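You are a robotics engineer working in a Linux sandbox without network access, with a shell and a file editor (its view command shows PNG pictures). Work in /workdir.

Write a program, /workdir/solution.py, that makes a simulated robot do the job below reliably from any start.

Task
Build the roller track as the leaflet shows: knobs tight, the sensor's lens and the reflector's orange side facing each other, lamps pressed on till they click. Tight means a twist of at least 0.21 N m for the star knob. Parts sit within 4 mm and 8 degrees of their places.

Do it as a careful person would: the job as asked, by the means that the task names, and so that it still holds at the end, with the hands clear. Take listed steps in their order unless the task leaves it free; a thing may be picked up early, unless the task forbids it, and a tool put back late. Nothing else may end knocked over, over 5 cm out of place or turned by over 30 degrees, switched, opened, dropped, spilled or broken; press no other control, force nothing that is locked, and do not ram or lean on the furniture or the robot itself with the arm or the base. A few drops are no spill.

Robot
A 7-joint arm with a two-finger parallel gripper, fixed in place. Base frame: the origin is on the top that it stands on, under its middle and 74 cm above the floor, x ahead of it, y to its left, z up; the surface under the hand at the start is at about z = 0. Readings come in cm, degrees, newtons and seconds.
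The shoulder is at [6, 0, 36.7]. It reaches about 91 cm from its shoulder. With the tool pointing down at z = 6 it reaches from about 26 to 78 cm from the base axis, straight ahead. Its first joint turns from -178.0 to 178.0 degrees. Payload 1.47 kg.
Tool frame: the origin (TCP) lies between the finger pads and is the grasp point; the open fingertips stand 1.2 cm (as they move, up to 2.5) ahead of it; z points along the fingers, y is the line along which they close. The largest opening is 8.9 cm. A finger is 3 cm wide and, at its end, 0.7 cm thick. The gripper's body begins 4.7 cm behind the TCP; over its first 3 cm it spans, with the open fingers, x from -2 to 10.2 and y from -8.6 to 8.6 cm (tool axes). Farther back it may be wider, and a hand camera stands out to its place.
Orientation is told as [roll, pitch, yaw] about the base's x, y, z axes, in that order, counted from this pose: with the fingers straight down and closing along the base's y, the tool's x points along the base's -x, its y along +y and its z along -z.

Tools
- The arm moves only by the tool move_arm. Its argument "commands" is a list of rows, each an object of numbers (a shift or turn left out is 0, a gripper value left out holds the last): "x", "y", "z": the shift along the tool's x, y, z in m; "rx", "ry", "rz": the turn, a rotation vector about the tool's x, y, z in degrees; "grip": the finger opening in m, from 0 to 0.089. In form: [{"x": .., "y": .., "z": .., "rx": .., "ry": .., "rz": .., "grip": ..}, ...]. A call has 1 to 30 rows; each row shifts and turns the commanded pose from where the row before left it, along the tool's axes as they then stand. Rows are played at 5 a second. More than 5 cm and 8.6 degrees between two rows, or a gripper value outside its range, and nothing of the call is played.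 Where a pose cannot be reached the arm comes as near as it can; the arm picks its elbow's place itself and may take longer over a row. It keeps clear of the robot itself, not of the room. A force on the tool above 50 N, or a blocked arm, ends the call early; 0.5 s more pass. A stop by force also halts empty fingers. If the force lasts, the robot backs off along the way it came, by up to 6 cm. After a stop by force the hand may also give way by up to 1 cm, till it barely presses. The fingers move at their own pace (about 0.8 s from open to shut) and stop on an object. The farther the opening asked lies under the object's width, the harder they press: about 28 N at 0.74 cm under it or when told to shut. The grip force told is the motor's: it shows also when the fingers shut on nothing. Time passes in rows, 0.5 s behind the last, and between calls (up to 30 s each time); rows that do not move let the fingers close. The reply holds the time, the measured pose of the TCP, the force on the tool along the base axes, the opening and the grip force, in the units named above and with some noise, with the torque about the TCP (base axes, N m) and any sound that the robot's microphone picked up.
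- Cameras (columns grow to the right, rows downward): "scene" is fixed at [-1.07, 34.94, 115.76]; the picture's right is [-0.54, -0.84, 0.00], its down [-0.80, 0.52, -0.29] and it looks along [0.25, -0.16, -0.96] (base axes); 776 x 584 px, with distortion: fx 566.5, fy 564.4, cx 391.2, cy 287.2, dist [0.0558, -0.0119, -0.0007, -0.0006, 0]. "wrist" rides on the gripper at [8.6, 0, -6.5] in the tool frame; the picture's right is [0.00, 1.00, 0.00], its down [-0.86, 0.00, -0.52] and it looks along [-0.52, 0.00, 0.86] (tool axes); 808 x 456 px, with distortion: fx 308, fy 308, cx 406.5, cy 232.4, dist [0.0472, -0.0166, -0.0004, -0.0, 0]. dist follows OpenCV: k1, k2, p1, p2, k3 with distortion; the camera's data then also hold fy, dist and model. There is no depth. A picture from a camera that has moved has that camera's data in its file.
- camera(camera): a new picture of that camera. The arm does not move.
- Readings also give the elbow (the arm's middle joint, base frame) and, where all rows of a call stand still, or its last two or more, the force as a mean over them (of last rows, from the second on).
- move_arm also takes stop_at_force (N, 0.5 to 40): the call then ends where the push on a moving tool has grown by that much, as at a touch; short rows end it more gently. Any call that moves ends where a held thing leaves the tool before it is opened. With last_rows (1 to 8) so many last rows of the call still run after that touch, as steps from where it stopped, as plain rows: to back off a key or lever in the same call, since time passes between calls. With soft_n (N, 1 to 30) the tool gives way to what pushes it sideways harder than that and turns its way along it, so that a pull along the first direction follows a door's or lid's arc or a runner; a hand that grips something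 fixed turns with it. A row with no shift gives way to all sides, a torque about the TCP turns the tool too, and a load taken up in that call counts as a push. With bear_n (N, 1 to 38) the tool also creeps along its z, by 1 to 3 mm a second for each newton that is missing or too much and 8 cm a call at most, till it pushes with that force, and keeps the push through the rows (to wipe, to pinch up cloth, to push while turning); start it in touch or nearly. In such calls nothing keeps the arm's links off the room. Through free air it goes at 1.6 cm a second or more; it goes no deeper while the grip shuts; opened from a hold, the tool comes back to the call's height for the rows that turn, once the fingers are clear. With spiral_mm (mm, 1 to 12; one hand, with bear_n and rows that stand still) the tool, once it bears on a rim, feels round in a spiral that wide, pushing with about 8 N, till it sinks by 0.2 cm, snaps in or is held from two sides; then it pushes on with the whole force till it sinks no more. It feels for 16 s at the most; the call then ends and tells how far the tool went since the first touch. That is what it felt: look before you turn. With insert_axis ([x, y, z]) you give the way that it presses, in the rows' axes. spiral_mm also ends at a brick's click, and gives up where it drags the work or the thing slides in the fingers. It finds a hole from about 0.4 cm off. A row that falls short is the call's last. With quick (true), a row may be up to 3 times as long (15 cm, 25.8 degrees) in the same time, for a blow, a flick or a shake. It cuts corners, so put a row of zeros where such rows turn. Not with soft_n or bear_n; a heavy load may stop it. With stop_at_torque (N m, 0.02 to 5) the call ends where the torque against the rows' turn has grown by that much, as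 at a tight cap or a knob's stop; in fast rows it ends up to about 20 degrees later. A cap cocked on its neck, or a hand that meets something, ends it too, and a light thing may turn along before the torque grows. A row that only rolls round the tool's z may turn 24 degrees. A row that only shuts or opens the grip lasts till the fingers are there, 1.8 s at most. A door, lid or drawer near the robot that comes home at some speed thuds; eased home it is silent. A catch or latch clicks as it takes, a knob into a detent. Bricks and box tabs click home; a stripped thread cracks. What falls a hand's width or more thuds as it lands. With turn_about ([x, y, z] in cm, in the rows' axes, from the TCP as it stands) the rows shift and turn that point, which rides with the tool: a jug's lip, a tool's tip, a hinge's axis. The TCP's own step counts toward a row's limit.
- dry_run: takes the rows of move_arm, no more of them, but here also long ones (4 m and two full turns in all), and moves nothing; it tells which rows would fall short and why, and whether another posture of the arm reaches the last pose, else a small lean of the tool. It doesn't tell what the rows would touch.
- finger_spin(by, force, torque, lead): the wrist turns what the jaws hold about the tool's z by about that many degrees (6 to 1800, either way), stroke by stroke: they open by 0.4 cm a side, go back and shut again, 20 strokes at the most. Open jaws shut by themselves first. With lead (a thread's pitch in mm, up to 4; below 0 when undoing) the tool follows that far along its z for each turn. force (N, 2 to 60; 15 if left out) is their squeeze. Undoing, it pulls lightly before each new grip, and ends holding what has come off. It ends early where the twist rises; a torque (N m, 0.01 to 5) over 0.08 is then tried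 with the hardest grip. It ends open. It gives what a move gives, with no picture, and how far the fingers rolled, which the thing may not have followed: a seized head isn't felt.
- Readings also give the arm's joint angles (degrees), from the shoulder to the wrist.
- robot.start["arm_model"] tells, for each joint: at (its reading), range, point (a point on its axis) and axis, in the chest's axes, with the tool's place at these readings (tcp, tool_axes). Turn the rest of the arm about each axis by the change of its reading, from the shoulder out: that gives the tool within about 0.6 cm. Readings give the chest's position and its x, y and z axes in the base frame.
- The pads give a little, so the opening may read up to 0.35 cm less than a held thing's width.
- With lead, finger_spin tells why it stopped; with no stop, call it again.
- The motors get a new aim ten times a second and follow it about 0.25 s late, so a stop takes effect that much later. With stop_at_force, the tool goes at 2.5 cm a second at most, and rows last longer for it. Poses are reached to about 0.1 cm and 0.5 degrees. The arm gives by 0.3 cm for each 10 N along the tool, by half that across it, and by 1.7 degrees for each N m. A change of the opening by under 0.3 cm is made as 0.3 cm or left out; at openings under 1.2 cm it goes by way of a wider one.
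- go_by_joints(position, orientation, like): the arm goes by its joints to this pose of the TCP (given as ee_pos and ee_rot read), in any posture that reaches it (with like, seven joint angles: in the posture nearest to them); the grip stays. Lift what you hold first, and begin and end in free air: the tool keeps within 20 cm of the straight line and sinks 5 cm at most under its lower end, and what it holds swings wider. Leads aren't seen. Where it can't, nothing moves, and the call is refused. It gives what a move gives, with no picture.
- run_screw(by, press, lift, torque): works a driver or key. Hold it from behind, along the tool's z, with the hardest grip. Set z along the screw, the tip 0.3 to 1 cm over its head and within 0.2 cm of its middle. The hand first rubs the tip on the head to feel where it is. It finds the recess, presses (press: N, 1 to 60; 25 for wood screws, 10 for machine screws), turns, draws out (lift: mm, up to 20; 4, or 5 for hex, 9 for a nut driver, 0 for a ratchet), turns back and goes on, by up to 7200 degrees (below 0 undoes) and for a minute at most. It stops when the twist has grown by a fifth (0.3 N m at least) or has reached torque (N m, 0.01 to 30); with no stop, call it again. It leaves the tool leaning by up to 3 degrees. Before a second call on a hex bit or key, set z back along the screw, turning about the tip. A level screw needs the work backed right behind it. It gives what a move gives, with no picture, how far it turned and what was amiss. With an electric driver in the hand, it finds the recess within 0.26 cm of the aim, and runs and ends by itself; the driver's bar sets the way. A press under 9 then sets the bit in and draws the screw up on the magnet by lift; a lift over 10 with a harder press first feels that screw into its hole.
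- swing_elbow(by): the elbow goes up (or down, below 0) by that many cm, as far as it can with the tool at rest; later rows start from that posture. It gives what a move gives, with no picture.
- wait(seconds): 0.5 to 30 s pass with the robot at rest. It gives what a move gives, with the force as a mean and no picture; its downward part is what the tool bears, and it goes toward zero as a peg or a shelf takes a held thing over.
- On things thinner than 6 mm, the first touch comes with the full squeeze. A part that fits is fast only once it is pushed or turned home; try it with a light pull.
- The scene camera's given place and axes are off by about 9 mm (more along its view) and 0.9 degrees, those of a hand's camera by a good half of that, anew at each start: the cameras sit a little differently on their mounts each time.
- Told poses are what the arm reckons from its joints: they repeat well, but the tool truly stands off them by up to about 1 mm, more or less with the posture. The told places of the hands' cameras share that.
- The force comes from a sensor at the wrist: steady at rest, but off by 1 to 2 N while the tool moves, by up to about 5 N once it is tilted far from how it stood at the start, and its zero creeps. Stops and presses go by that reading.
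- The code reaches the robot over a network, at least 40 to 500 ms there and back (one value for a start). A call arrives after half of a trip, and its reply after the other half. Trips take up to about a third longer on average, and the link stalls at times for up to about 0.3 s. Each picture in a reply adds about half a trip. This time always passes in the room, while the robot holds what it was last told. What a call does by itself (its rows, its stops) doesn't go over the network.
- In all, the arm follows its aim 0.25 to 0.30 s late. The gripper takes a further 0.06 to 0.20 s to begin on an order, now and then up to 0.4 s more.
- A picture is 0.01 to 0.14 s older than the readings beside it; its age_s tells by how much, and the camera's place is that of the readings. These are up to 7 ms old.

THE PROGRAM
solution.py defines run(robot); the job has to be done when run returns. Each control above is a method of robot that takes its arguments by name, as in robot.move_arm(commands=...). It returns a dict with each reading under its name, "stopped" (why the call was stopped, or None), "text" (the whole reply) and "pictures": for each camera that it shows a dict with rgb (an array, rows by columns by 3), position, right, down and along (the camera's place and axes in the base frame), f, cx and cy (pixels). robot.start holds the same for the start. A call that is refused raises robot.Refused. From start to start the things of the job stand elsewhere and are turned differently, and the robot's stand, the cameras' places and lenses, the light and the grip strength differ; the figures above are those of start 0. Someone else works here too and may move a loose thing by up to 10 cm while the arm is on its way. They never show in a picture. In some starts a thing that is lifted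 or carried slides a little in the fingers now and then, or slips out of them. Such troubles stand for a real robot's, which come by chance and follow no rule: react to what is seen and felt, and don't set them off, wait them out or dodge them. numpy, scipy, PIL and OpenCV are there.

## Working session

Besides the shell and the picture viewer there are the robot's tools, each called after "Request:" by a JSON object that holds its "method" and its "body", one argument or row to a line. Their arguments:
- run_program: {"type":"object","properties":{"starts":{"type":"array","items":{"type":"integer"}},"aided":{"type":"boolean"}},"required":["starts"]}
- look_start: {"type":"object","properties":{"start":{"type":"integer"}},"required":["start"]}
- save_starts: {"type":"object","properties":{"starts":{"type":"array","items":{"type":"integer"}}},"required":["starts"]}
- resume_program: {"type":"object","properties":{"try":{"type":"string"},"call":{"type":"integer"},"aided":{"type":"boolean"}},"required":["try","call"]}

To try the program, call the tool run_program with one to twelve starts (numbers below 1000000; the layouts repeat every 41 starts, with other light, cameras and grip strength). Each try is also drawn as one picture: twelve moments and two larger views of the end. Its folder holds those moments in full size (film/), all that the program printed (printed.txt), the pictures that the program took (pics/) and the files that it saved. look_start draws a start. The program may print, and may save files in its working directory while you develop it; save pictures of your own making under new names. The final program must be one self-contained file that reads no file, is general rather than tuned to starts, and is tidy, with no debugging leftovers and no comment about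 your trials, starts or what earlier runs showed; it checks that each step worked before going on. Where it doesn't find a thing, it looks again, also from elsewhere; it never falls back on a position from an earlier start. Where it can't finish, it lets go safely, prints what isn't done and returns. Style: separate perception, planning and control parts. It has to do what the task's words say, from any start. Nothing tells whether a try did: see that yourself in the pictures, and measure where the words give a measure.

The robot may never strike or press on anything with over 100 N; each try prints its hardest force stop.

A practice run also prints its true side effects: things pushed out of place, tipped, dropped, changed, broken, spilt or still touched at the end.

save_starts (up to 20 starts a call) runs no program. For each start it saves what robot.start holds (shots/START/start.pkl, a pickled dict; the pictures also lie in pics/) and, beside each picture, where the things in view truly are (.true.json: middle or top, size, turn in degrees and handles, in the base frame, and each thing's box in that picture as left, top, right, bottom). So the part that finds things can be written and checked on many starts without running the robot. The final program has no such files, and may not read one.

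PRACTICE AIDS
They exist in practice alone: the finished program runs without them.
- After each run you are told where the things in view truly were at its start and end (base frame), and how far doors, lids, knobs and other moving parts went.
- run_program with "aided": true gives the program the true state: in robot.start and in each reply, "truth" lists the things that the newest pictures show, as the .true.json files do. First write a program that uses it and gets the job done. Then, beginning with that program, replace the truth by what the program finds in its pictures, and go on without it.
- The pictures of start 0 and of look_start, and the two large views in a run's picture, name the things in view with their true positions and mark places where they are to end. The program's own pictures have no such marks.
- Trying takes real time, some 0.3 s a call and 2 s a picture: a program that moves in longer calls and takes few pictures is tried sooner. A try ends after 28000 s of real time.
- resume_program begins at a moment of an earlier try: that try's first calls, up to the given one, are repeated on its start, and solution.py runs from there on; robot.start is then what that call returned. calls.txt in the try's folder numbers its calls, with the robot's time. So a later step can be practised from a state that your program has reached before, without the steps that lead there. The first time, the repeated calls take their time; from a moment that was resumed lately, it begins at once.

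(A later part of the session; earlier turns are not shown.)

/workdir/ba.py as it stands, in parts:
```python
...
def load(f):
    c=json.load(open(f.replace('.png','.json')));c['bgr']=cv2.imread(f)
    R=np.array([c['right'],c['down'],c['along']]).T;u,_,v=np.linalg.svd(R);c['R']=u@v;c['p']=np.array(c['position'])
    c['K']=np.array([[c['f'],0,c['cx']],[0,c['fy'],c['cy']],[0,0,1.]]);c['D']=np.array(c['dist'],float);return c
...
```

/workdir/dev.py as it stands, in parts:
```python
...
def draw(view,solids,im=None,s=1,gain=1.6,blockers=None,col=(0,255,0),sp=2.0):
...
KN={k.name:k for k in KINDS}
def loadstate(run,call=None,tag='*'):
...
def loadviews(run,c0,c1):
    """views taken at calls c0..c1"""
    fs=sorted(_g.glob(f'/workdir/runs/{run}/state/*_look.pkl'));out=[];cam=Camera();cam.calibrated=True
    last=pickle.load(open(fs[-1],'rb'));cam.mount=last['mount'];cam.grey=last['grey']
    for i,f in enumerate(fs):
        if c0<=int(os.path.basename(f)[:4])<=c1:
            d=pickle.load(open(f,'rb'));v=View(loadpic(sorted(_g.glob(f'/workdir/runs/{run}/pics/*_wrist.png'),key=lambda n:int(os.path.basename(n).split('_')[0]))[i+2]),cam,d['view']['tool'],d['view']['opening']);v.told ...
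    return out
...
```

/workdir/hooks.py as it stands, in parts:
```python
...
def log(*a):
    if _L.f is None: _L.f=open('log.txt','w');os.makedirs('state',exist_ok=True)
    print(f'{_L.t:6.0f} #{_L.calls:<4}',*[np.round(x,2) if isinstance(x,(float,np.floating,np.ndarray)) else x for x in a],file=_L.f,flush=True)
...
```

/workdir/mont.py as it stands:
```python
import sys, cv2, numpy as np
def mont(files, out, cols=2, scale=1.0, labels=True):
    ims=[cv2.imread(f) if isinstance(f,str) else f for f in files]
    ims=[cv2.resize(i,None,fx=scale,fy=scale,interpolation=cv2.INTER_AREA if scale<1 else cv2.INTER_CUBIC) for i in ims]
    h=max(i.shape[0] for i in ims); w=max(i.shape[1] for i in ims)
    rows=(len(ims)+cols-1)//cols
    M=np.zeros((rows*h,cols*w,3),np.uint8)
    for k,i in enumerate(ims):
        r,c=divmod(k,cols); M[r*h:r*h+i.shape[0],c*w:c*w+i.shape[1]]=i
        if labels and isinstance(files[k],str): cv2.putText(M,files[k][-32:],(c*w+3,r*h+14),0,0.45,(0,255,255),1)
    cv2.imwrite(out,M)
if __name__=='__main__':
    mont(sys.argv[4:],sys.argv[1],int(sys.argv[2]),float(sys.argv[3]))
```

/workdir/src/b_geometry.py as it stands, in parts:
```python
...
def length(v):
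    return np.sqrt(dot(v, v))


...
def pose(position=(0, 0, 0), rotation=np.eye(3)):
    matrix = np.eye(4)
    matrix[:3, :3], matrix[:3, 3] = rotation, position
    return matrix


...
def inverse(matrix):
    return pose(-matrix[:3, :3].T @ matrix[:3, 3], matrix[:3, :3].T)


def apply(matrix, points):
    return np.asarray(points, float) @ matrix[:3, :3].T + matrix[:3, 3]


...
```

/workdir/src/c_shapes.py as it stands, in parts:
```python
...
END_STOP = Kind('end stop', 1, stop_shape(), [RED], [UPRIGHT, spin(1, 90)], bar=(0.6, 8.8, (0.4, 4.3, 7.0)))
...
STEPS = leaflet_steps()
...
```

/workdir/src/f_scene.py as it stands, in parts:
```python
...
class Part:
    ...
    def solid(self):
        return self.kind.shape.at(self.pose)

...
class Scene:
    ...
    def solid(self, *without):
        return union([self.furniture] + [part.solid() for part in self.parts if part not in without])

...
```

```bash
cd /workdir; for r in 031_start28 031_start1 031_start4 031_start6 031_start12 027_start0 027_start3 027_start9; do echo == $r; awk '/ADVANCE end stop/{f=1} /ADVANCE far guide/{if(f)exit} f' runs/$r/log.txt | grep -v "stop_at_force\|ADVANCE\|grasped" | cut -c14-150; done; cat src/d_vision.py | sed -n 95,294p
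```

```text
== 031_start28
 MOVE end stop at [28.4 36.4  4.3] -> end stop lean 0,0 cost 0.0,0.2,0.5 op 2.2,2.2 ways 2
  refit approach end stop score 0.96 moved [0.04 0.16] err [0.13 0.1  0.  ]
  held score 0.97 shift [-0.12  0.03 -0.16] turn [ 0.21 -1.34  0.12] err [ 0.04 -0.05  0.11]
  frame [ 0.02 -0.   -0.01] [-0.01 -0.01 -0.01]
  held score 0.97 shift [ 0.    0.   -0.04] turn [ 0.02 -0.02 -0.02] err [-0.01 -0.03  0.13]
  frame [-0.   -0.01 -0.  ] [ 0.   -0.   -0.01]
  held score 0.97 shift [ 0.    0.   -0.02] turn [ 0.   -0.03 -0.01] err [-0.04 -0.05  0.2 ]
  frame [-0.01  0.02  0.01] [0.01 0.01 0.01]
  lowered, above -0.09
  refit leave end stop score 0.85 moved [0.05 0.17] err [-0.3  -0.05  0.  ]
== 031_start1
 MOVE end stop at [20.  37.1  4.3] -> end stop lean 0,0 cost 0.0,0.2,0.5 op 2.2,2.2 ways 2
  refit approach end stop score 0.96 moved [0.03 0.02] err [-0.01  0.08  0.01]
  held score 0.96 shift [ 0.02  0.03 -0.01] turn [ 0.18 -0.6   0.08] err [ 0.04 -0.04  0.09]
  frame [ 0.01 -0.   -0.01] [-0.01 -0.01  0.01]
  held score 0.96 shift [-0.    0.01  0.01] turn [ 0.04  0.1  -0.04] err [ 0.06 -0.03  0.06]
  frame [-0.02  0.05  0.  ] [-0.   -0.    0.01]
  held score 0.96 shift [0.01 0.   0.  ] turn [ 0.01  0.07 -0.02] err [ 0.04 -0.05  0.03]
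  frame [-0.03  0.03 -0.01] [ 0.   -0.    0.01]
  lowered, above 0.02
  refit leave end stop score 0.86 moved [0.09 0.19] err [ 0.05 -0.08  0.01]
== 031_start4
 MOVE end stop at [12.2 36.3  4.3] -> end stop lean 2,0 cost 0.0,0.2,0.2 op 2.2,2.2 ways 2
  refit approach end stop score 0.94 moved [0.06 0.09] err [ 0.16 -0.16  0.02]
  held score 0.93 shift [-0.01  0.04 -0.03] turn [ 0.26 -0.33  0.03] err [ 0.09 -0.11  0.04]
  frame [-0.    0.03 -0.01] [-0.01  0.   -0.  ]
  held score 0.93 shift [ 0.    0.   -0.03] turn [ 0.01 -0.14 -0.02] err [ 0.06 -0.03  0.07]
  frame [-0.01  0.06 -0.01] [-0.01  0.01 -0.  ]
  held score 0.93 shift [ 0.   -0.    0.02] turn [-0.    0.35  0.01] err [ 0.09 -0.1   0.01]
  frame [-0.    0.06  0.  ] [-0.  0.  0.]
  lowered, above 0.01
  refit leave end stop score 0.96 moved [0.06 0.06] err [ 0.   -0.04  0.  ]
== 031_start6
 MOVE end stop at [27.2 38.6  4.3] -> end stop lean 12,12 cost 0.0,1.1,0.5 op 2.2,2.2 ways 2
  refit approach end stop score 0.85 moved [0.02 0.08] err [-0.14  0.12  0.  ]
  held score 0.84 shift [0.01 0.   0.07] turn [ 0.03 -0.08  0.08] err [ 0.03  0.04 -0.  ]
  frame [ 0.01  0.08 -0.01] [-0.01 -0.01  0.02]
  held score 0.84 shift [ 0. -0. -0.] turn [-0.01  0.03 -0.03] err [-0.06  0.06  0.  ]
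  frame [ 0.    0.07 -0.  ] [ 0.   -0.    0.03]
  held score 0.84 shift [ 0. -0.  0.] turn [-0.01  0.07 -0.  ] err [ 0.03  0.06 -0.02]
  frame [ 0.02  0.07 -0.01] [-0.   -0.01  0.01]
  lowered, above 0.04
  refit leave end stop score 0.89 moved [0.02 0.01] err [0.   0.06 0.01]
== 031_start12
 MOVE end stop at [22.  40.4  4.3] -> end stop lean 12,12 cost 0.0,1.1,0.4 op 2.2,2.2 ways 2
  refit approach end stop score 0.84 moved [0.03 0.14] err [-0.04  0.07  0.01]
  held score 0.8 shift [0.01 0.01 0.  ] turn [0.14 0.03 0.16] err [0.01 0.01 0.03]
  frame [ 0.02  0.01 -0.  ] [-0.01 -0.    0.01]
  held score 0.81 shift [ 0.01  0.   -0.02] turn [-0.03  0.06 -0.06] err [0.06 0.01 0.11]
  frame [ 0.01  0.02 -0.  ] [-0.   -0.    0.02]
  held score 0.81 shift [0.01 0.   0.02] turn [-0.02  0.1  -0.02] err [ 0.04 -0.02  0.05]
  frame [-0.01  0.02 -0.01] [-0.   -0.    0.02]
  lowered, above 0.06
  refit leave end stop score 0.96 moved [0.09 0.04] err [ 0.05 -0.01  0.  ]
== 027_start0
 MOVE end stop at [28.  35.2  4.3] -> end stop lean 12,12 cost 0.0,1.1,0.4 op 2.2,2.2 ways 2
  refit approach end stop score 0.88 moved [0.3  2.15] err [ 0.21  0.01 -0.01]
SETBACK the end stop slipped out of the fingers []
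 look_again ['end stop'] [27.97 34.88  2.  ]
  search 3 views cpu 0.31 [('end stop', [28.1, 34.5, 4.3], 1.0, 0.8)]  []
 MOVE end stop at [28.1 34.5  4.3] -> end stop lean 12,12 cost 0.0,1.1,0.4 op 2.2,2.2 ways 2
  refit approach end stop score 0.91 moved [0.1  1.03] err [ 0.13 -0.01 -0.01]
  held score 0.45 shift [ 0.02 -0.   -0.  ] turn [-0.02 -0.77  0.35] err [-0.   -0.11 -0.04]
  frame [ 0.   -0.06 -0.02] [-0.04 -0.02 -0.02]
  held score 0.5 shift [ 0.03 -0.01  0.07] turn [-0.07  0.59  0.07] err [ 0.03 -0.04 -0.17]
  frame [ 0.  0. -0.] [-0.02 -0.02  0.02]
  held score 0.5 shift [ 0.   -0.01  0.03] turn [-0.08  0.09  0.05] err [ 0.01 -0.02 -0.21]
  frame [-0.01  0.01 -0.01] [-0.03 -0.01  0.01]
  lowered, above -0.14
  refit leave end stop score 0.94 moved [0.15 0.58] err [-0.   -0.03  0.  ]
== 027_start3
 MOVE end stop at [16.5 37.6  4.3] -> end stop lean 0,0 cost 0.0,0.2,0.3 op 2.2,2.2 ways 2
  refit approach end stop score 0.96 moved [0.08 0.12] err [-0.01  0.12  0.02]
  held score 0.94 shift [-0.01  0.    0.01] turn [ 0.02  0.62 -0.06] err [ 0.12  0.02 -0.04]
  frame [-0.01 -0.01 -0.02] [-0.02 -0.02  0.02]
  held score 0.94 shift [ 0.01 -0.    0.01] turn [-0.01  0.15  0.01] err [ 0.11 -0.02 -0.08]
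  frame [-0.03 -0.   -0.02] [-0.04 -0.02 -0.01]
  held score 0.94 shift [ 0. -0.  0.] turn [-0.01  0.09  0.01] err [ 0.11 -0.01 -0.05]
  frame [-0.03  0.03 -0.  ] [-0.01  0.    0.01]
  lowered, above -0.01
  refit leave end stop score 0.96 moved [0.05 0.04] err [ 0.1  0.  -0. ]
== 027_start9
 MOVE end stop at [16.7 41.9  4.4] -> end stop lean 2,0 cost 0.0,0.2,0.7 op 2.2,2.2 ways 2
  refit approach end stop score 0.77 moved [0.17 0.09] err [-0.07 -0.04  0.15]
  held score 0.96 shift [-0.02 -0.    0.01] turn [-0.03 -1.01 -0.04] err [ 0.   -0.05  0.16]
  frame [ 0.02 -0.08 -0.02] [-0.04 -0.03  0.02]
  held score 0.96 shift [-0. -0.  0.] turn [-0.   -0.08  0.01] err [0.03 0.02 0.19]
  frame [-0.01  0.03 -0.  ] [-0.01 -0.   -0.01]
  held score 0.96 shift [-0. -0. -0.] turn [-0.   -0.03  0.  ] err [-0.08 -0.02  0.11]
  frame [-0.03  0.04  0.01] [ 0.    0.01 -0.  ]
  lowered, above 0.2
  refit leave end stop score 0.89 moved [0.16 0.17] err [ 0.02 -0.03  0.03]
        if 'image' not in self.maps:
            self.maps['image'] = cv2.GaussianBlur((self.rgb / self.camera.grey).astype(np.float32), (0, 0), 0.7)
        return self.maps['image']

    def likeness(self, paint, pixels):
        """How well the colours at pixels go with a paint, from 0 to 1."""
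        if paint not in self.maps:
            self.maps[paint] = np.round(255 * self.paint_map(paint)).astype(np.uint8)
        return sample(self.maps[paint], pixels) / np.float32(255)

    def paint_map(self, paint):
        hue, saturation, value = cv2.split(cv2.cvtColor(self.image(), cv2.COLOR_RGB2HSV))
        saturation = saturation * value / (value + 0.04)
        if paint in COLOURS:
            middle, spread, low, high = COLOURS[paint]
            return (ramp(np.abs(wrapped(hue - middle)), spread + 3, spread - 3) * ramp(value, 0.08, 0.18)
                    * ramp(saturation, low - 0.07, low + 0.07) * ramp(saturation, high + 0.07, high - 0.07))
        if paint == BLACK:
            return ramp(value, 0.62, 0.38) * ramp(saturation * value, 0.17, 0.09)
        if paint == WHITE:
            return ramp(saturation, 0.36, 0.2) * ramp(value, 0.3, 0.5)
        if paint == PAPER:
            red, _, blue = cv2.split(cv2.blur(self.image(), (3, 3)))
            warmth = (red - blue) / (value + 0.05)
            return ramp(warmth, 0.005, 0.04) * ramp(warmth, 0.22, 0.15)
        if paint == BRIGHT:
            usual = cv2.medianBlur(np.clip(value * 100, 1, 255).astype(np.uint8), int(4000 / self.eye[2]) | 1) / 100
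            return ramp(value / np.maximum(usual, 0.95 * np.median(value)), 1.08, 1.25) * ramp(saturation, 0.3, 0.18)
        size = 0.3 * self.focal[0] / self.eye[2]
        change = np.hypot(*np.gradient(cv2.GaussianBlur(np.log(value + 0.1), (0, 0), size / 2))) * size
        return ramp(cv2.GaussianBlur(change, (0, 0), size), 0.04, 0.14) * ramp(saturation * value, 0.25, 0.12)

    def learn_backdrop(self, known):
        """Notes how far the known things are, and their paints, at every third pixel."""
        columns, rows = np.meshgrid(*(np.arange(1, size, 3) for size in self.size))
        solid = known + self.fingers(0.2)
        strips = np.array_split(self.rays(np.stack([columns, rows], -1)), 8)
        depth, piece, _ = map(np.concatenate, zip(*(solid.cast(self.eye, strip) for strip in strips)))
        self.depth = ndimage.minimum_filter(depth.reshape(rows.shape), 2)
        self.behind = np.where(piece < 0, PLAIN, solid.paint[piece]).reshape(rows.shape)
        self.telling = {}

    def reaches(self, points):
        """Whether points are in the picture and in front of the backdrop; their pixels and backdrop cells."""
        pixels = self.project(points)
        row, column = (np.clip(pixels[..., 1 - i] / 3, 0, size - 1).astype(int) for i, size in enumerate(self.depth.shape))
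        ahead = length(points - self.eye) < self.depth[row, column] + 0.6
        return self.shows(pixels) & ahead, pixels, (row, column)

    def testimony(self, points, paint):
        """How much the view has to say on whether points bear a paint, and what it says."""
        if paint not in self.telling:
            alike = [PAPER, paint] + ([METAL, BLACK] if paint in (BRIGHT, SHINY) else [])
            self.telling[paint] = ~ndimage.maximum_filter(np.isin(self.behind, alike), 3)
        seen, pixels, cells = self.reaches(points)
        return seen & self.telling[paint][cells], self.likeness(paint, pixels)


class Contour:
    """The edges of a solid that a view should show, and where the picture has them."""

    def __init__(self, solid, view, others=None, gap=4.0, fingers=None):
        self.view = view
        scale = length(solid.centre - view.eye).mean() / view.focal[0]
        points, tangents = solid.outline(view.eye, gap * scale)
        keep = view.shows(view.project(points))
        points, tangents = points[keep], tangents[keep]
        rays = unit(points - view.eye)
        depth = length(points - view.eye)
        across = np.cross(rays, tangents)
        fingers = view.fingers() if fingers is None else fingers
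        scene = union([solid, fingers] + ([] if others is None else [others]))
        keep = (solid.cast(view.eye, rays)[0] > depth - 0.06) & (length(across) > 0.25)
        keep &= scene[len(solid):].cast(view.eye, rays)[0] > depth - 0.5
        points, tangents, rays, depth, across = (a[keep] for a in (points, tangents, rays, depth, unit(across)))
        sides = []
        for sign in (-1, 1):
            beside = unit(rays + sign * across * 1.6 / view.focal[0])
            far, piece, normal = scene.cast(view.eye, beside)
            hit = view.eye + beside * np.minimum(far, 1e3)[:, None]
            sides.append((piece, normal, hit, np.where(piece < 0, PLAIN, scene.paint[piece])))
        (piece_a, normal_a, hit_a, paint_a), (piece_b, normal_b, hit_b, paint_b) = sides
        own = np.stack([(piece >= 0) & (piece < len(solid)) for piece in (piece_a, piece_b)], 1)
        on_finger = np.stack([(piece >= len(solid)) & (piece < len(solid) + len(fingers))
                              for piece in (piece_a, piece_b)], 1).any(1)
        crease = ((normal_a * normal_b).sum(1) < 0.8) | (np.abs(((hit_a - hit_b) * normal_a).sum(1)) > 0.25)
        border = (paint_a != paint_b) | ~own.all(1)
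        keep = own.any(1) & (border | crease) & ~(on_finger & (paint_a == paint_b))
        self.points, self.border, self.own = points[keep], border[keep], own[keep]
        self.paints = np.stack([paint_a, paint_b], 1)[keep]
        self.pixels = view.project(self.points)
        self.along = unit(view.project(self.points + 0.01 * tangents[keep]) - self.pixels)
        self.normal = self.along[:, ::-1] * (1, -1)
        toward = view.project(self.points + 0.01 * across[keep]) - self.pixels
        self.normal *= np.sign((self.normal * toward).sum(1))[:, None]
        self.slope = np.stack([((view.project(self.points + 0.01 * axis) - self.pixels) * self.normal).sum(1) * 100
                               for axis in np.eye(3)], 1)

    def search(self, reach):
        """Offsets (pixels, along the normals) of the best edges within reach, and their quality."""
        if not len(self.points):
            return np.zeros(0), np.zeros(0)
        steps = np.arange(-np.ceil(reach) - 3, np.ceil(reach) + 4)
        line = self.pixels[:, None] + steps[:, None] * self.normal[:, None]
        colour = np.mean([sample(self.view.image(), line + aside * self.along[:, None])
                          for aside in (-1.5, 0, 1.5)], 0)
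        change = colour[:, 2:] - colour[:, :-2]
        light = change.mean(2, keepdims=True)
        size = np.sqrt(light[..., 0] ** 2 + 1.5 * ((change - light) ** 2).sum(2))
        before, here, after = size[:, 1:-3], size[:, 2:-2], size[:, 3:-1]
        strength = here / (colour[:, 3:-3].mean(2) + 0.15)
        quality = np.where((here >= before) & (here > after), ramp(strength, 0.04, 0.2) + 0.3 * np.minimum(strength, 1), 0)
        for paint in np.unique(self.paints):
            if paint < METAL:
                rows = (self.paints == paint).any(1)
                like = self.view.likeness(paint, line[rows])
                for side, seen in enumerate((like[:, 1:-5], like[:, 5:-1])):
                    expected = (self.paints[rows, side] == paint)[:, None]
                    mine = self.own[rows, side][:, None]
                    quality[rows] *= np.where(expected, np.where(mine, 0.1 + 0.9 * seen, 0.6 + 0.4 * seen),
                                              1 - (0.4 if paint in (PAPER, BLACK, WHITE) else 0.75) * seen)
        best = (quality * np.exp(-(steps[3:-3] / reach) ** 2)).argmax(1)
        pick = np.arange(len(best)), best
        fine = 0.5 * (before[pick] - after[pick]) / (before[pick] - 2 * here[pick] + after[pick] - 1e-6)
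        return steps[3:-3][best] + np.clip(fine, -0.5, 0.5), np.minimum(quality[pick], 1)

    def rows(self, origin):
        """How the edges move along their normals when the solid is nudged about origin."""
        return np.c_[self.slope, np.cross(self.points - origin, self.slope)]


def robust_step(rows, offsets, weights, scale, stiffness, pull):
    """The step that best explains the offsets, held to pull by the stiffness matrix."""
    step = np.zeros(rows.shape[1])
    for widen in (2.0, 1.3, 1.0, 1.0):
        weight = weights / (1 + ((offsets - rows @ step) / (scale * widen)) ** 2) ** 2 / (4 * scale) ** 2
        normal = rows.T @ (rows * weight[:, None]) + stiffness
        step = np.linalg.solve(normal, rows.T @ (weight * offsets) + stiffness @ pull)
    return step, normal


def stiffness_of(shift, turn, axes=np.eye(3)):
    """Stiffness that lets a pose stray by about shift (cm) and turn (degrees) along the axes."""
    matrix = np.zeros((6, 6))
    matrix[:3, :3] = axes / (np.ones(3) * shift) ** 2 @ axes.T
    matrix[3:, 3:] = axes / np.radians(np.ones(3) * turn) ** 2 @ axes.T
    return matrix


def fit(shape, start, views, others, stiffness, reaches=(10, 6, 4, 2.5, 2), gap=4.0, pivot=None, anchor=None):
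    """Moves a shape from start onto its edges; gives the pose and the share of its border found."""
    middle = pose(shape.centre.mean(0) if pivot is None else pivot)
    here, anchor = start @ middle, (start if anchor is None else anchor) @ middle
    shape = shape.at(inverse(middle))
    found = 0.0
    for reach in reaches:
        contours = [Contour(shape.at(here), view, others, gap) for view in views]
        if sum(len(contour.points) for contour in contours) < 8:
            return start, 0.0
        rows = np.concatenate([contour.rows(here[:3, 3]) for contour in contours])
        border = np.concatenate([contour.border for contour in contours])
        offsets, quality = map(np.concatenate, zip(*(contour.search(reach) for contour in contours)))
        step, _ = robust_step(rows, offsets, quality * np.where(border, 1, 0.4), max(0.6, reach / 3), stiffness,
                              difference(here, anchor))
        here = nudged(here, step)
        found = (border * ramp(quality, 0.05, 0.4) * ramp(np.abs(offsets - rows @ step), 1.8, 0.8)).sum() / (border.sum() + 4)
    return here @ inverse(middle), found


def calibrate(frame, views, camera, reaches=(22, 16, 11, 8, 5, 4, 3, 2, 2)):
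    """Finds the frame's pose and the camera's true seat together, from views of the frame."""
    count = len(views)
    stiffness = np.zeros((12 + 6 * count,) * 2)
    stiffness[:6, :6] = stiffness_of((5, 5, 0.05), (0.03, 0.03, 10))
    stiffness[6:12, 6:12] = stiffness_of(0.6, 1.0)
    for reach in reaches:
        rows, offsets, weights = [], [], []
        for i, view in enumerate(views):
            contour = Contour(FRAME.at(frame), view, gap=5.0)
            offset, quality = contour.search(reach)
            block = np.zeros((len(offset), len(stiffness)))
            own = -contour.rows(view.eye)
            block[:, :6] = contour.rows(frame[:3, 3])
            block[:, 6:12] = np.c_[own[:, :3] @ view.told[:3, :3], own[:, 3:] @ view.told[:3, :3]]
            block[:, 12 + 6 * i:18 + 6 * i] = own
            stiffness[12 + 6 * i:18 + 6 * i, 12 + 6 * i:18 + 6 * i] = stiffness_of(0.05, 0.06)
            rows.append(block)
            offsets.append(offset)
            weights.append(quality * np.where(contour.border, 1, 0.3 if reach < 6 else 0))
        rows, offsets, weights = map(np.concatenate, (rows, offsets, weights))
        level = flat_pose(*frame[:2, 3], heading(frame[:3, 0]))
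        pull = np.concatenate([difference(frame, level), difference(camera.mount, np.eye(4))]
                              + [-view.slack for view in views])
        step, _ = robust_step(rows, offsets, weights, max(0.5, reach / 3), stiffness, pull)
        frame, camera.mount = nudged(frame, step[:6]), nudged(camera.mount, step[6:12])
        camera.calibrated = camera.calibrated or reach < 5
        for i, view in enumerate(views):
            view.slack = view.slack + step[12 + 6 * i:18 + 6 * i]
            view.update()
    return frame, (weights * (np.abs(offsets - rows @ step) < 1)).sum() / (weights.sum() + 1e-6)
```

```bash
cd /workdir; cat > v/dbg5.py <<'EOF'
from dev import *
V=loadviews('031_start28',270,300);d,sc=loadstate('031_start28',279,'advance')
for v in V: print(v.call,v.tool[:3,3],[ (t['centre'],t.get('tilt'),t['yaw']) for t in v.truth if 'stop' in t['name']])
p=[p for p in sc.parts if p.kind is END_STOP][0];print(p.pose[:3,3],sc.frame[:3,3])
ims=[]
for v in V[1:4]:
    im=draw(v,[p.solid()] if v.call>276 else [],s=1,gain=1.3,blockers=sc.furniture,sp=8);ims.append(im)
cv2.imwrite('v/a.png',np.vstack(ims))
EOF
./py v/dbg5.py; grep -n "#27[4-9]" runs/031_start28/log.txt | cut -c1-200
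```

```text
270 [32.7  -9.42 18.65] [([32.5, -9.4, 15.5], 0, -90.0)]
272 [32.79 -9.4  15.53] [([32.7, -9.4, 12.4], 1, -90.0)]
274 [32.85 -9.42 13.68] [([32.8, -9.4, 10.5], 1, -90.0)]
279 [32.66 -9.45 18.43] [([32.9, -9.5, 6.5], 22, -90.0)]
282 [ 39.15 -16.01  12.09] [([32.9, -9.5, 6.5], 22, -90.0)]
288 [40.52 13.81 18.33] [([32.9, -9.5, 6.5], 22, -90.0)]
290 [40.46 13.81 15.29] [([32.9, -9.5, 6.5], 22, -90.0)]
292 [40.4  13.86 11.34] [([32.9, -9.5, 6.5], 22, -90.0)]
297 [40.42 13.83 18.33] [([32.9, -9.5, 6.5], 22, -90.0)]
[32.6  -9.55  6.5 ] [32.59  9.02  0.  ]
134:   547 #274    held score 0.97 shift [ 0.    0.   -0.02] turn [ 0.   -0.03 -0.01] err [-0.04 -0.05  0.2 ]
135:   547 #274    frame [-0.01  0.02  0.01] [0.01 0.01 0.01]
136:   556 #276        move_arm {'stop_at_force': 7} [  0.12 -18.57   9.4 ] w 0.4 F [0.3, 0.6, 2.3] stopped in row 30: the force on the tool changed by as much as was asked; the commanded po [] [] 
137:   556 #276    lowered, above -0.09
138:   561 #279    refit leave end stop score 0.85 moved [0.05 0.17] err [-0.3  -0.05  0.  ]
139:   561 #279  ADVANCE far guide rail
140:   561 #279   MOVE guide rail at [  3.5 -26.8   1.2] -> far guide rail lean 0,0 cost 1.1,1.4,1.1 op 2.1,2.1 ways 2
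```

View /workdir/v/a.png

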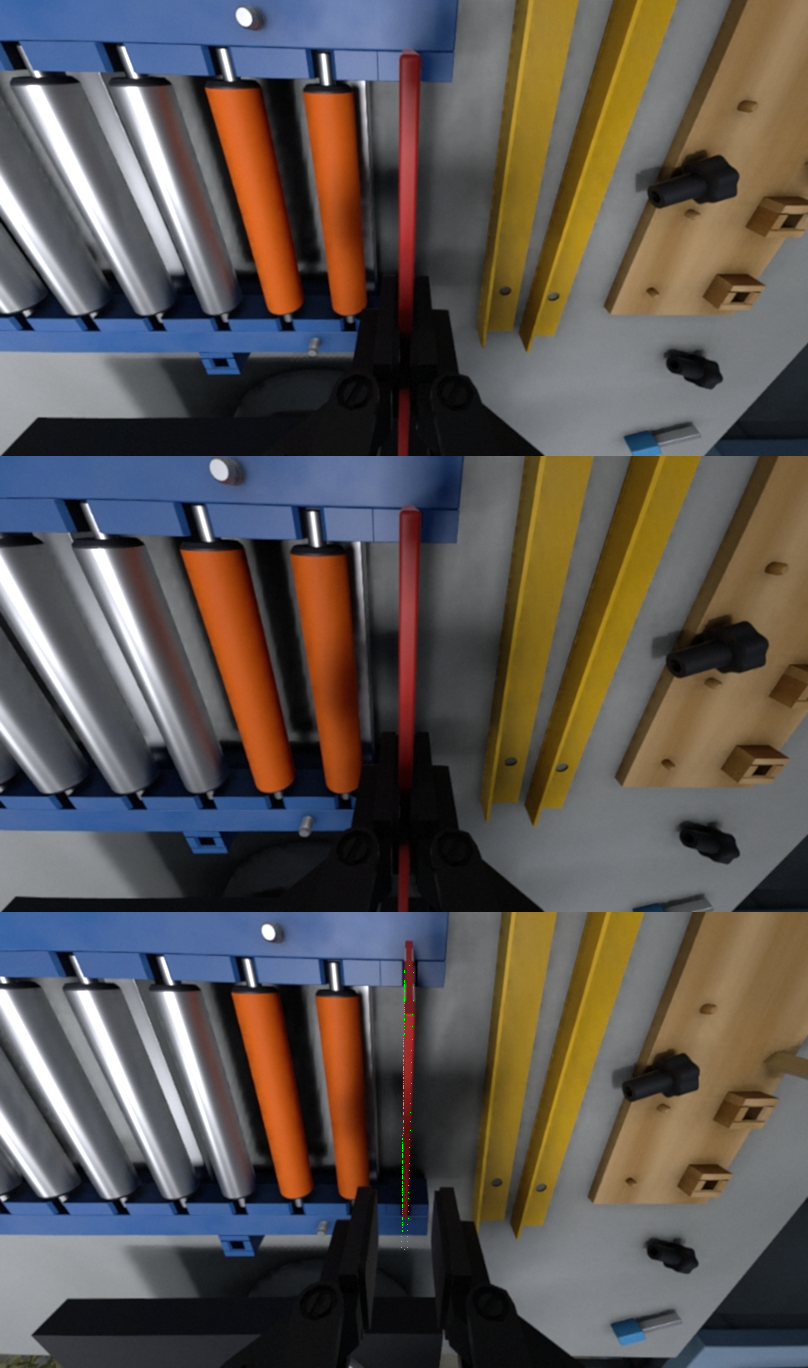

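```bash
cd /workdir; cat > v/dbg6.py <<'EOF'
from dev import *
import glob
E={}
for run in sorted(glob.glob('runs/031_start*')+glob.glob('runs/027_start*')):
    k=0;out=[]
    for f in sorted(glob.glob(run+'/state/*_look.pkl')):
        d=pickle.load(open(f,'rb'))
        if d.get('held') is None: k=0;continue
        k+=1;kind=KN[d['parts'][d['held']][0]];P=d['view']['tool']@inverse(d['grip'][0]);m=apply(inverse(d['frame']),apply(P,kind.middle))
        c=[m-apply(s.place,kind.middle) for s in STEPS if s.kind is kind];e=min(c,key=lambda e:length(e[:2]))
        if length(e[:2])<.8: E.setdefault(k,[]).append(e[:2]);out.append((k,kind.name[:4],e[:2]))
    print(run,' '.join(f'{n}{np.round(e*100).astype(int)}' for k,n,e in out if k==3))
for k,v in E.items(): v=np.array(v);print(k,len(v),v.mean(0),v.std(0),np.abs(v).max(0))
EOF
./py v/dbg6.py; grep -h "held score" runs/031_*/log.txt runs/027_*/log.txt | awk '{print}' | python3 -c "
import sys,re
for l in sys.stdin:
    m=re.findall(r'\[([^\]]*)\]',l);s=[float(x) for x in m[0].split()];t=[float(x) for x in m[1].split()]
    if max(map(abs,s))>.3 or max(map(abs,t))>3: print(l[14:].strip())
" | head -50
```

```text
runs/027_start0 stee[-7 -3] stee[-10 -13] stee[-10 -15] stee[ 0 -4] stee[ -5 -18] stee[ -3 -21] brak[0 9] brak[-4  4] end [2 2] guid[5 1] guid[14  2] star[1 2] star[-3 -3] star[12 -5] star[-22  -6] refl[-6 -4] sens[-14  -5] gree[-2 -7] red [-4  1]
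runs/027_start1 stee[-5  4] stee[-5 -3] stee[-5 -5] stee[ 2 -3] stee[-6 -6] stee[-4 -9] brak[-11  -7] brak[-1 -5] end [-2  2] guid[-1 -3] guid[-3 16]
runs/027_start3 stee[-2 -3] stee[-5 -6] stee[ -7 -11] stee[-4 -9] stee[5 0] stee[-4 -1] brak[-6 -8] brak[-4 -9] end [0 4] guid[6 0] guid[-4  3] star[-3  1] star[ 2 -2] star[12 -7] star[-2  8] refl[ 1 -2] sens[-5 -9] gree[-5 -3] red [ 9 -4]
runs/027_start9 stee[7 1] stee[-3 -5] stee[-2 -8] stee[14  0] stee[4 0] stee[ 6 -7] brak[-3 -1] brak[ 5 -2] end [5 6] guid[1 0] guid[13 -5] star[2 0] star[ 5 -1] star[1 1] star[ 3 -7] refl[-5  2] sens[ 0 -5] gree[-7  1] red [14  6]
runs/031_start1 stee[-8  4] stee[-8 -4] stee[-5 -6] stee[ 0 -4] stee[-3  2] stee[-6 -6] brak[-11 -12] brak[-10 -16] end [-6 -4] guid[-5  2] guid[-10  15] star[ 0 -3] star[-7 -4] star[-1 -7] star[-16  -9] refl[-6 -4] sens[-9  7] gree[-2  4] red [5 0]
runs/031_start12 stee[0 1] stee[-1  2] stee[ 0 -2] stee[1 0] stee[-4 -2] stee[-4  2] brak[ 3 -5] brak[-2  2] end [0 6] guid[ 7 -5] guid[ 9 -1] star[-7  4] star[-2 -1] star[ -3 -10] star[-4 -8] refl[1 1] sens[ 3 -1] gree[-6 -6] red [0 5]
runs/031_start28 stee[1 0] stee[7 0] stee[10 -2] stee[ 7 -3] stee[ 7 -1] stee[ 4 -5] brak[ 7 -8] brak[3 1] end [16  5] guid[-4 11] guid[ 10 -10] star[5 5]
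runs/031_start4 stee[5 0] stee[ 1 -1] stee[ 0 -7] stee[-2 -5] stee[ 1 -4] stee[1 0] brak[7 3] brak[7 7] end [ 0 12] guid[10  4] guid[  8 -12] star[2 0] star[6 1] star[10 -2] star[4 5] refl[-4 -5] sens[3 3] gree[0 8] red [6 5]
runs/031_start6 stee[-2  6] stee[ 8 -3] stee[ 0 -6] stee[-4  1] stee[ 4 -4] brak[-4 -6] brak[5 8] end [5 9] guid[ 2 -8] guid[ 0 -8] star[3 0] star[ 4 -4] star[ 1 -4] star[-1 -4] refl[-1 -9] sens[ 2 -4] gree[-5  6] red [1 2]
1 155 [0.   0.01] [0.05 0.06] [0.14 0.21]
2 155 [ 0.01 -0.02] [0.06 0.06] [0.19 0.23]
3 155 [-0.   -0.02] [0.06 0.06] [0.22 0.21]
4 1 [-0.2  -0.05] [0. 0.] [0.2  0.05]
5 1 [-0.09  0.01] [0. 0.] [0.09 0.01]
6 1 [-0.03  0.01] [0. 0.] [0.03 0.01]
held score 0.62 shift [ 0.11  0.02 -0.03] turn [ 0.08 -3.05  0.  ]
held score 0.87 shift [0.03 0.   0.04] turn [-0.02 -5.22  0.02] err [-0.09 -0.02 -0.11]
held score 0.83 shift [ 0.08  0.   -0.04] turn [-0.   -3.32  0.  ]
held score 0.45 shift [-0.14 -0.    0.09] turn [-0.    3.02 -0.06] err [0.05 0.06 0.09]
held score 0.9 shift [ 0.04 -0.    0.16] turn [0.06 3.59 0.07] err [-0.11  0.07 -0.  ]
held score 0.69 shift [0.02 0.01 0.35] turn [-0.   -0.61  0.28] err [ 0.01 -0.1   0.07]
held score 0.47 shift [0.31 0.01 0.27] turn [-0.02 -1.46 -0.  ]
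held score 0.62 shift [-0.29 -0.    0.44] turn [ 0.01  0.36 -0.  ]
held score 0.74 shift [ 0.05  0.01 -0.06] turn [ 0.12 -4.17  0.01]
held score 0.7 shift [ 0.22 -0.   -0.33] turn [ 0.02 -1.98  0.  ]
```

```bash
cd /workdir; cat > v/dbg6.py <<'EOF'
from dev import *
import glob
T=[]
for run in sorted(glob.glob('runs/031_start*')+glob.glob('runs/027_start*')):
    fr={int(m[0]):np.array(m[1].split(),float) for m in re.findall(r'#(\d+)\s+frame \[([^\]]*)\]',open(run+'/log.txt').read())}
    seq=[];last=np.zeros(3)
    for f in sorted(glob.glob(run+'/state/*_look.pkl')):
        d=pickle.load(open(f,'rb'))
        if d.get('held') is None:
            if len(seq)==3: T.append(seq)
            seq=[];last=np.zeros(3);continue
        kind=KN[d['parts'][d['held']][0]];P=d['view']['tool']@inverse(d['grip'][0]);m=apply(P,kind.middle)
        c=[m-last-apply(d['frame']@s.place,kind.middle) for s in STEPS if s.kind is kind];e=min(c,key=lambda e:length(e[:2]))
        if length(e[:2])<.8: seq.append(e[:2])
        last=fr.get(d['call'],np.zeros(3))
T=np.array(T);print(T.shape,T.mean(0),T.std(0),np.abs(T).max(0))
for a in (0,1): print(np.corrcoef(T[:,:,a].T), 'std of 3-2',(T[:,2,a]-T[:,1,a]).std(),'3-.7*2',(T[:,2,a]-.7*T[:,1,a]).std())
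EOF
./py v/dbg6.py; sed -n 262,278p runs/031_start28/calls.txt | cut -c1-250
```

```text
(154, 3, 2) [[0.   0.  ]
 [0.02 0.  ]
 [0.01 0.01]] [[0.06 0.06]
 [0.05 0.04]
 [0.05 0.04]] [[0.14 0.21]
 [0.15 0.12]
 [0.16 0.11]]
[[1.   0.45 0.4 ]
 [0.45 1.   0.52]
 [0.4  0.52 1.  ]] std of 3-2 0.04829294256335774 3-.7*2 0.04392733890528555
[[1.   0.27 0.26]
 [0.27 1.   0.51]
 [0.26 0.51 1.  ]] std of 3-2 0.04348986707612621 3-.7*2 0.03830179808473602
262 530.3 s move_arm
263 534.5 s move_arm
264 536.2 s go_by_joints
265 537.7 s go_by_joints
266 538.8 s go_by_joints
267 539.9 s go_by_joints
268 541.7 s go_by_joints
269 542.8 s go_by_joints
270 542.8 s camera
271 545.0 s move_arm
272 545.1 s camera
273 546.9 s move_arm
274 547.1 s camera
275 549.0 s move_arm
276 555.5 s move_arm
277 556.7 s move_arm
278 560.9 s move_arm
```

```bash
cd /workdir; cat probes/p_lamp.py | head -40; sed -n 1,94p src/d_vision.py
```

```text
def run(robot):
    np.set_printoptions(precision=2,suppress=True,linewidth=250)
    arm=Arm(robot);f=open('out.txt','w')
    def say(tag): print(tag,round(arm.reply['t'],1),arm.tool[:3,3],arm.reply['ee_rot'],arm.force,arm.reply['moment'],arm.opening,re.findall(r'heard[^|\n]*',arm.reply['text']),str(arm.stopped)[:40],file=f,flush=True)
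    say('start');top=arm.aim
    for k,(off,opt) in enumerate([((0,0),dict(soft_n=4)),((0,0),{}),((.15,0),dict(soft_n=4)),((0,.3),dict(soft_n=4)),((-.3,0),dict(soft_n=2))]):
        t=shifted(top,(*off,0));arm.follow([t],.3)
        arm.follow([shifted(t,-1.8*Z)],.15,stop_at_force=7);say(f'{k} {off} lowered')
        arm.take(robot.move_arm(commands=[{}]*10,bear_n=32,**opt));say('  pushed')
        if k==0: print(arm.reply['text'],file=f)
        arm.take(robot.move_arm(commands=[{}]*5));say('  still')
        arm.take(robot.move_arm(commands=[{}]*8,bear_n=2,**opt));say('  eased')
        arm.follow([shifted(arm.aim,1.5*Z)],.15);say('  up')


# ======================================================================================
# Perception: pictures, colours and the fitting of shapes to edges
# ======================================================================================

# Paint: hue (degrees), its tolerance, least and greatest saturation.
COLOURS = {BLUE: (221, 16, 0.30, 2), CYAN: (202, 10, 0.40, 2), YELLOW: (45, 9, 0.56, 2),
           ORANGE: (22, 9, 0.66, 2), RED: (1, 12, 0.48, 2), GREEN: (133, 20, 0.24, 2), WOOD: (32, 9, 0.26, 0.66)}


def ramp(value, zero, one):
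    return np.clip((value - zero) / (one - zero), 0, 1)


def sample(image, pixels):
    """Values of an image at pixel positions given in an array of any shape."""
    flat = pixels.reshape(-1, 2).astype(np.float32)
    rows = -(-len(flat) // 1024)
    grid = np.resize(flat, (rows, 1024, 2))
    values = cv2.remap(image, grid, None, cv2.INTER_LINEAR, borderMode=cv2.BORDER_REPLICATE)
    return values.reshape(rows * 1024, -1)[:len(flat)].reshape(pixels.shape[:-1] + image.shape[2:])


class Camera:
    """What is learnt about a camera: how it truly sits, and how the grey table looks in it."""

    def __init__(self):
        self.mount = np.eye(4)
        self.grey = None
        self.calibrated = False

    def balance(self, pictures):
        pixels = np.concatenate([cv2.blur(rgb, (5, 5))[::4, ::4].reshape(-1, 3) for rgb in pictures]) + 1.0
        pixels = pixels[pixels.mean(1) > 0.6 * np.median(pixels)]
        tint = np.log(pixels / pixels.mean(1, keepdims=True))
        centre = np.zeros(3)
        for reach in (0.25, 0.12, 0.06, 0.04):
            close = length(tint - centre) < reach
            centre = np.median(tint[close], axis=0)
        self.grey = np.median(pixels[close], axis=0)


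class View:
    """One picture, with the pose that it was taken from."""

    def __init__(self, picture, camera, tool=None, opening=None):
        self.rgb, self.camera, self.tool, self.opening = np.ascontiguousarray(picture['rgb']), camera, tool, opening
        axes = Rotation.from_matrix(np.array([picture['right'], picture['down'], picture['along']]).T)
        self.told = pose(picture['position'], axes.as_matrix())
        self.slack = np.zeros(6)
        self.focal = np.array([picture['f'], picture.get('fy', picture['f'])])
        self.middle = np.array([picture['cx'], picture['cy']])
        self.bend = np.array(picture.get('dist', np.zeros(5)), float)
        self.size = np.array(self.rgb.shape[1::-1])
        self.maps, self.telling = {}, {}
        self.depth = self.behind = None
        self.update()

    def update(self):
        self.pose = nudged(self.told @ self.camera.mount, self.slack)
        self.eye = self.pose[:3, 3]

    def project(self, points):
        local = (points - self.eye) @ self.pose[:3, :3]
        depth = np.maximum(local[..., 2], 1e-3)
        x, y = local[..., 0] / depth, local[..., 1] / depth
        square = np.minimum(x * x + y * y, 2.8)
        k1, k2, p1, p2, k3 = self.bend
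        scale = 1 + square * (k1 + square * (k2 + square * k3))
        skew = np.where(square < 2.8, 1.0, 0.0)
        return self.middle + self.focal * np.stack([x * scale + skew * (2 * p1 * x * y + p2 * (square + 2 * x * x)),
                                                    y * scale + skew * (2 * p2 * x * y + p1 * (square + 2 * y * y))], -1)

    def rays(self, pixels):
        matrix = np.array([[self.focal[0], 0, self.middle[0]], [0, self.focal[1], self.middle[1]], [0, 0, 1]])
        flat = cv2.undistortPoints(np.array(pixels, float).reshape(-1, 1, 2), matrix, self.bend).reshape(-1, 2)
        return unit(np.c_[flat, np.ones(len(flat))]) @ self.pose[:3, :3].T

    def shows(self, pixels, border=3):
        """Whether pixels lie in the picture; before calibration, the fingers' corner is left out."""
        column, row, (width, height) = pixels[..., 0], pixels[..., 1], self.size
        inside = (column > border) & (column < width - 1 - border) & (row > border) & (row < height - 1 - border)
        if self.tool is not None and not self.camera.calibrated:
            inside &= (row < 0.55 * height) | (np.abs(column / width - 0.5) < 0.07)
        return inside

    def fingers(self, grow=0.12):
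        if self.tool is None or not self.camera.calibrated:
            return FRAME[:0]
        return finger_shapes(self.opening, grow).at(nudged(self.tool, np.r_[self.slack[:3], 0, 0, 0]))

    def image(self):
        """The picture, slightly smoothed, in units of the table's grey."""
```

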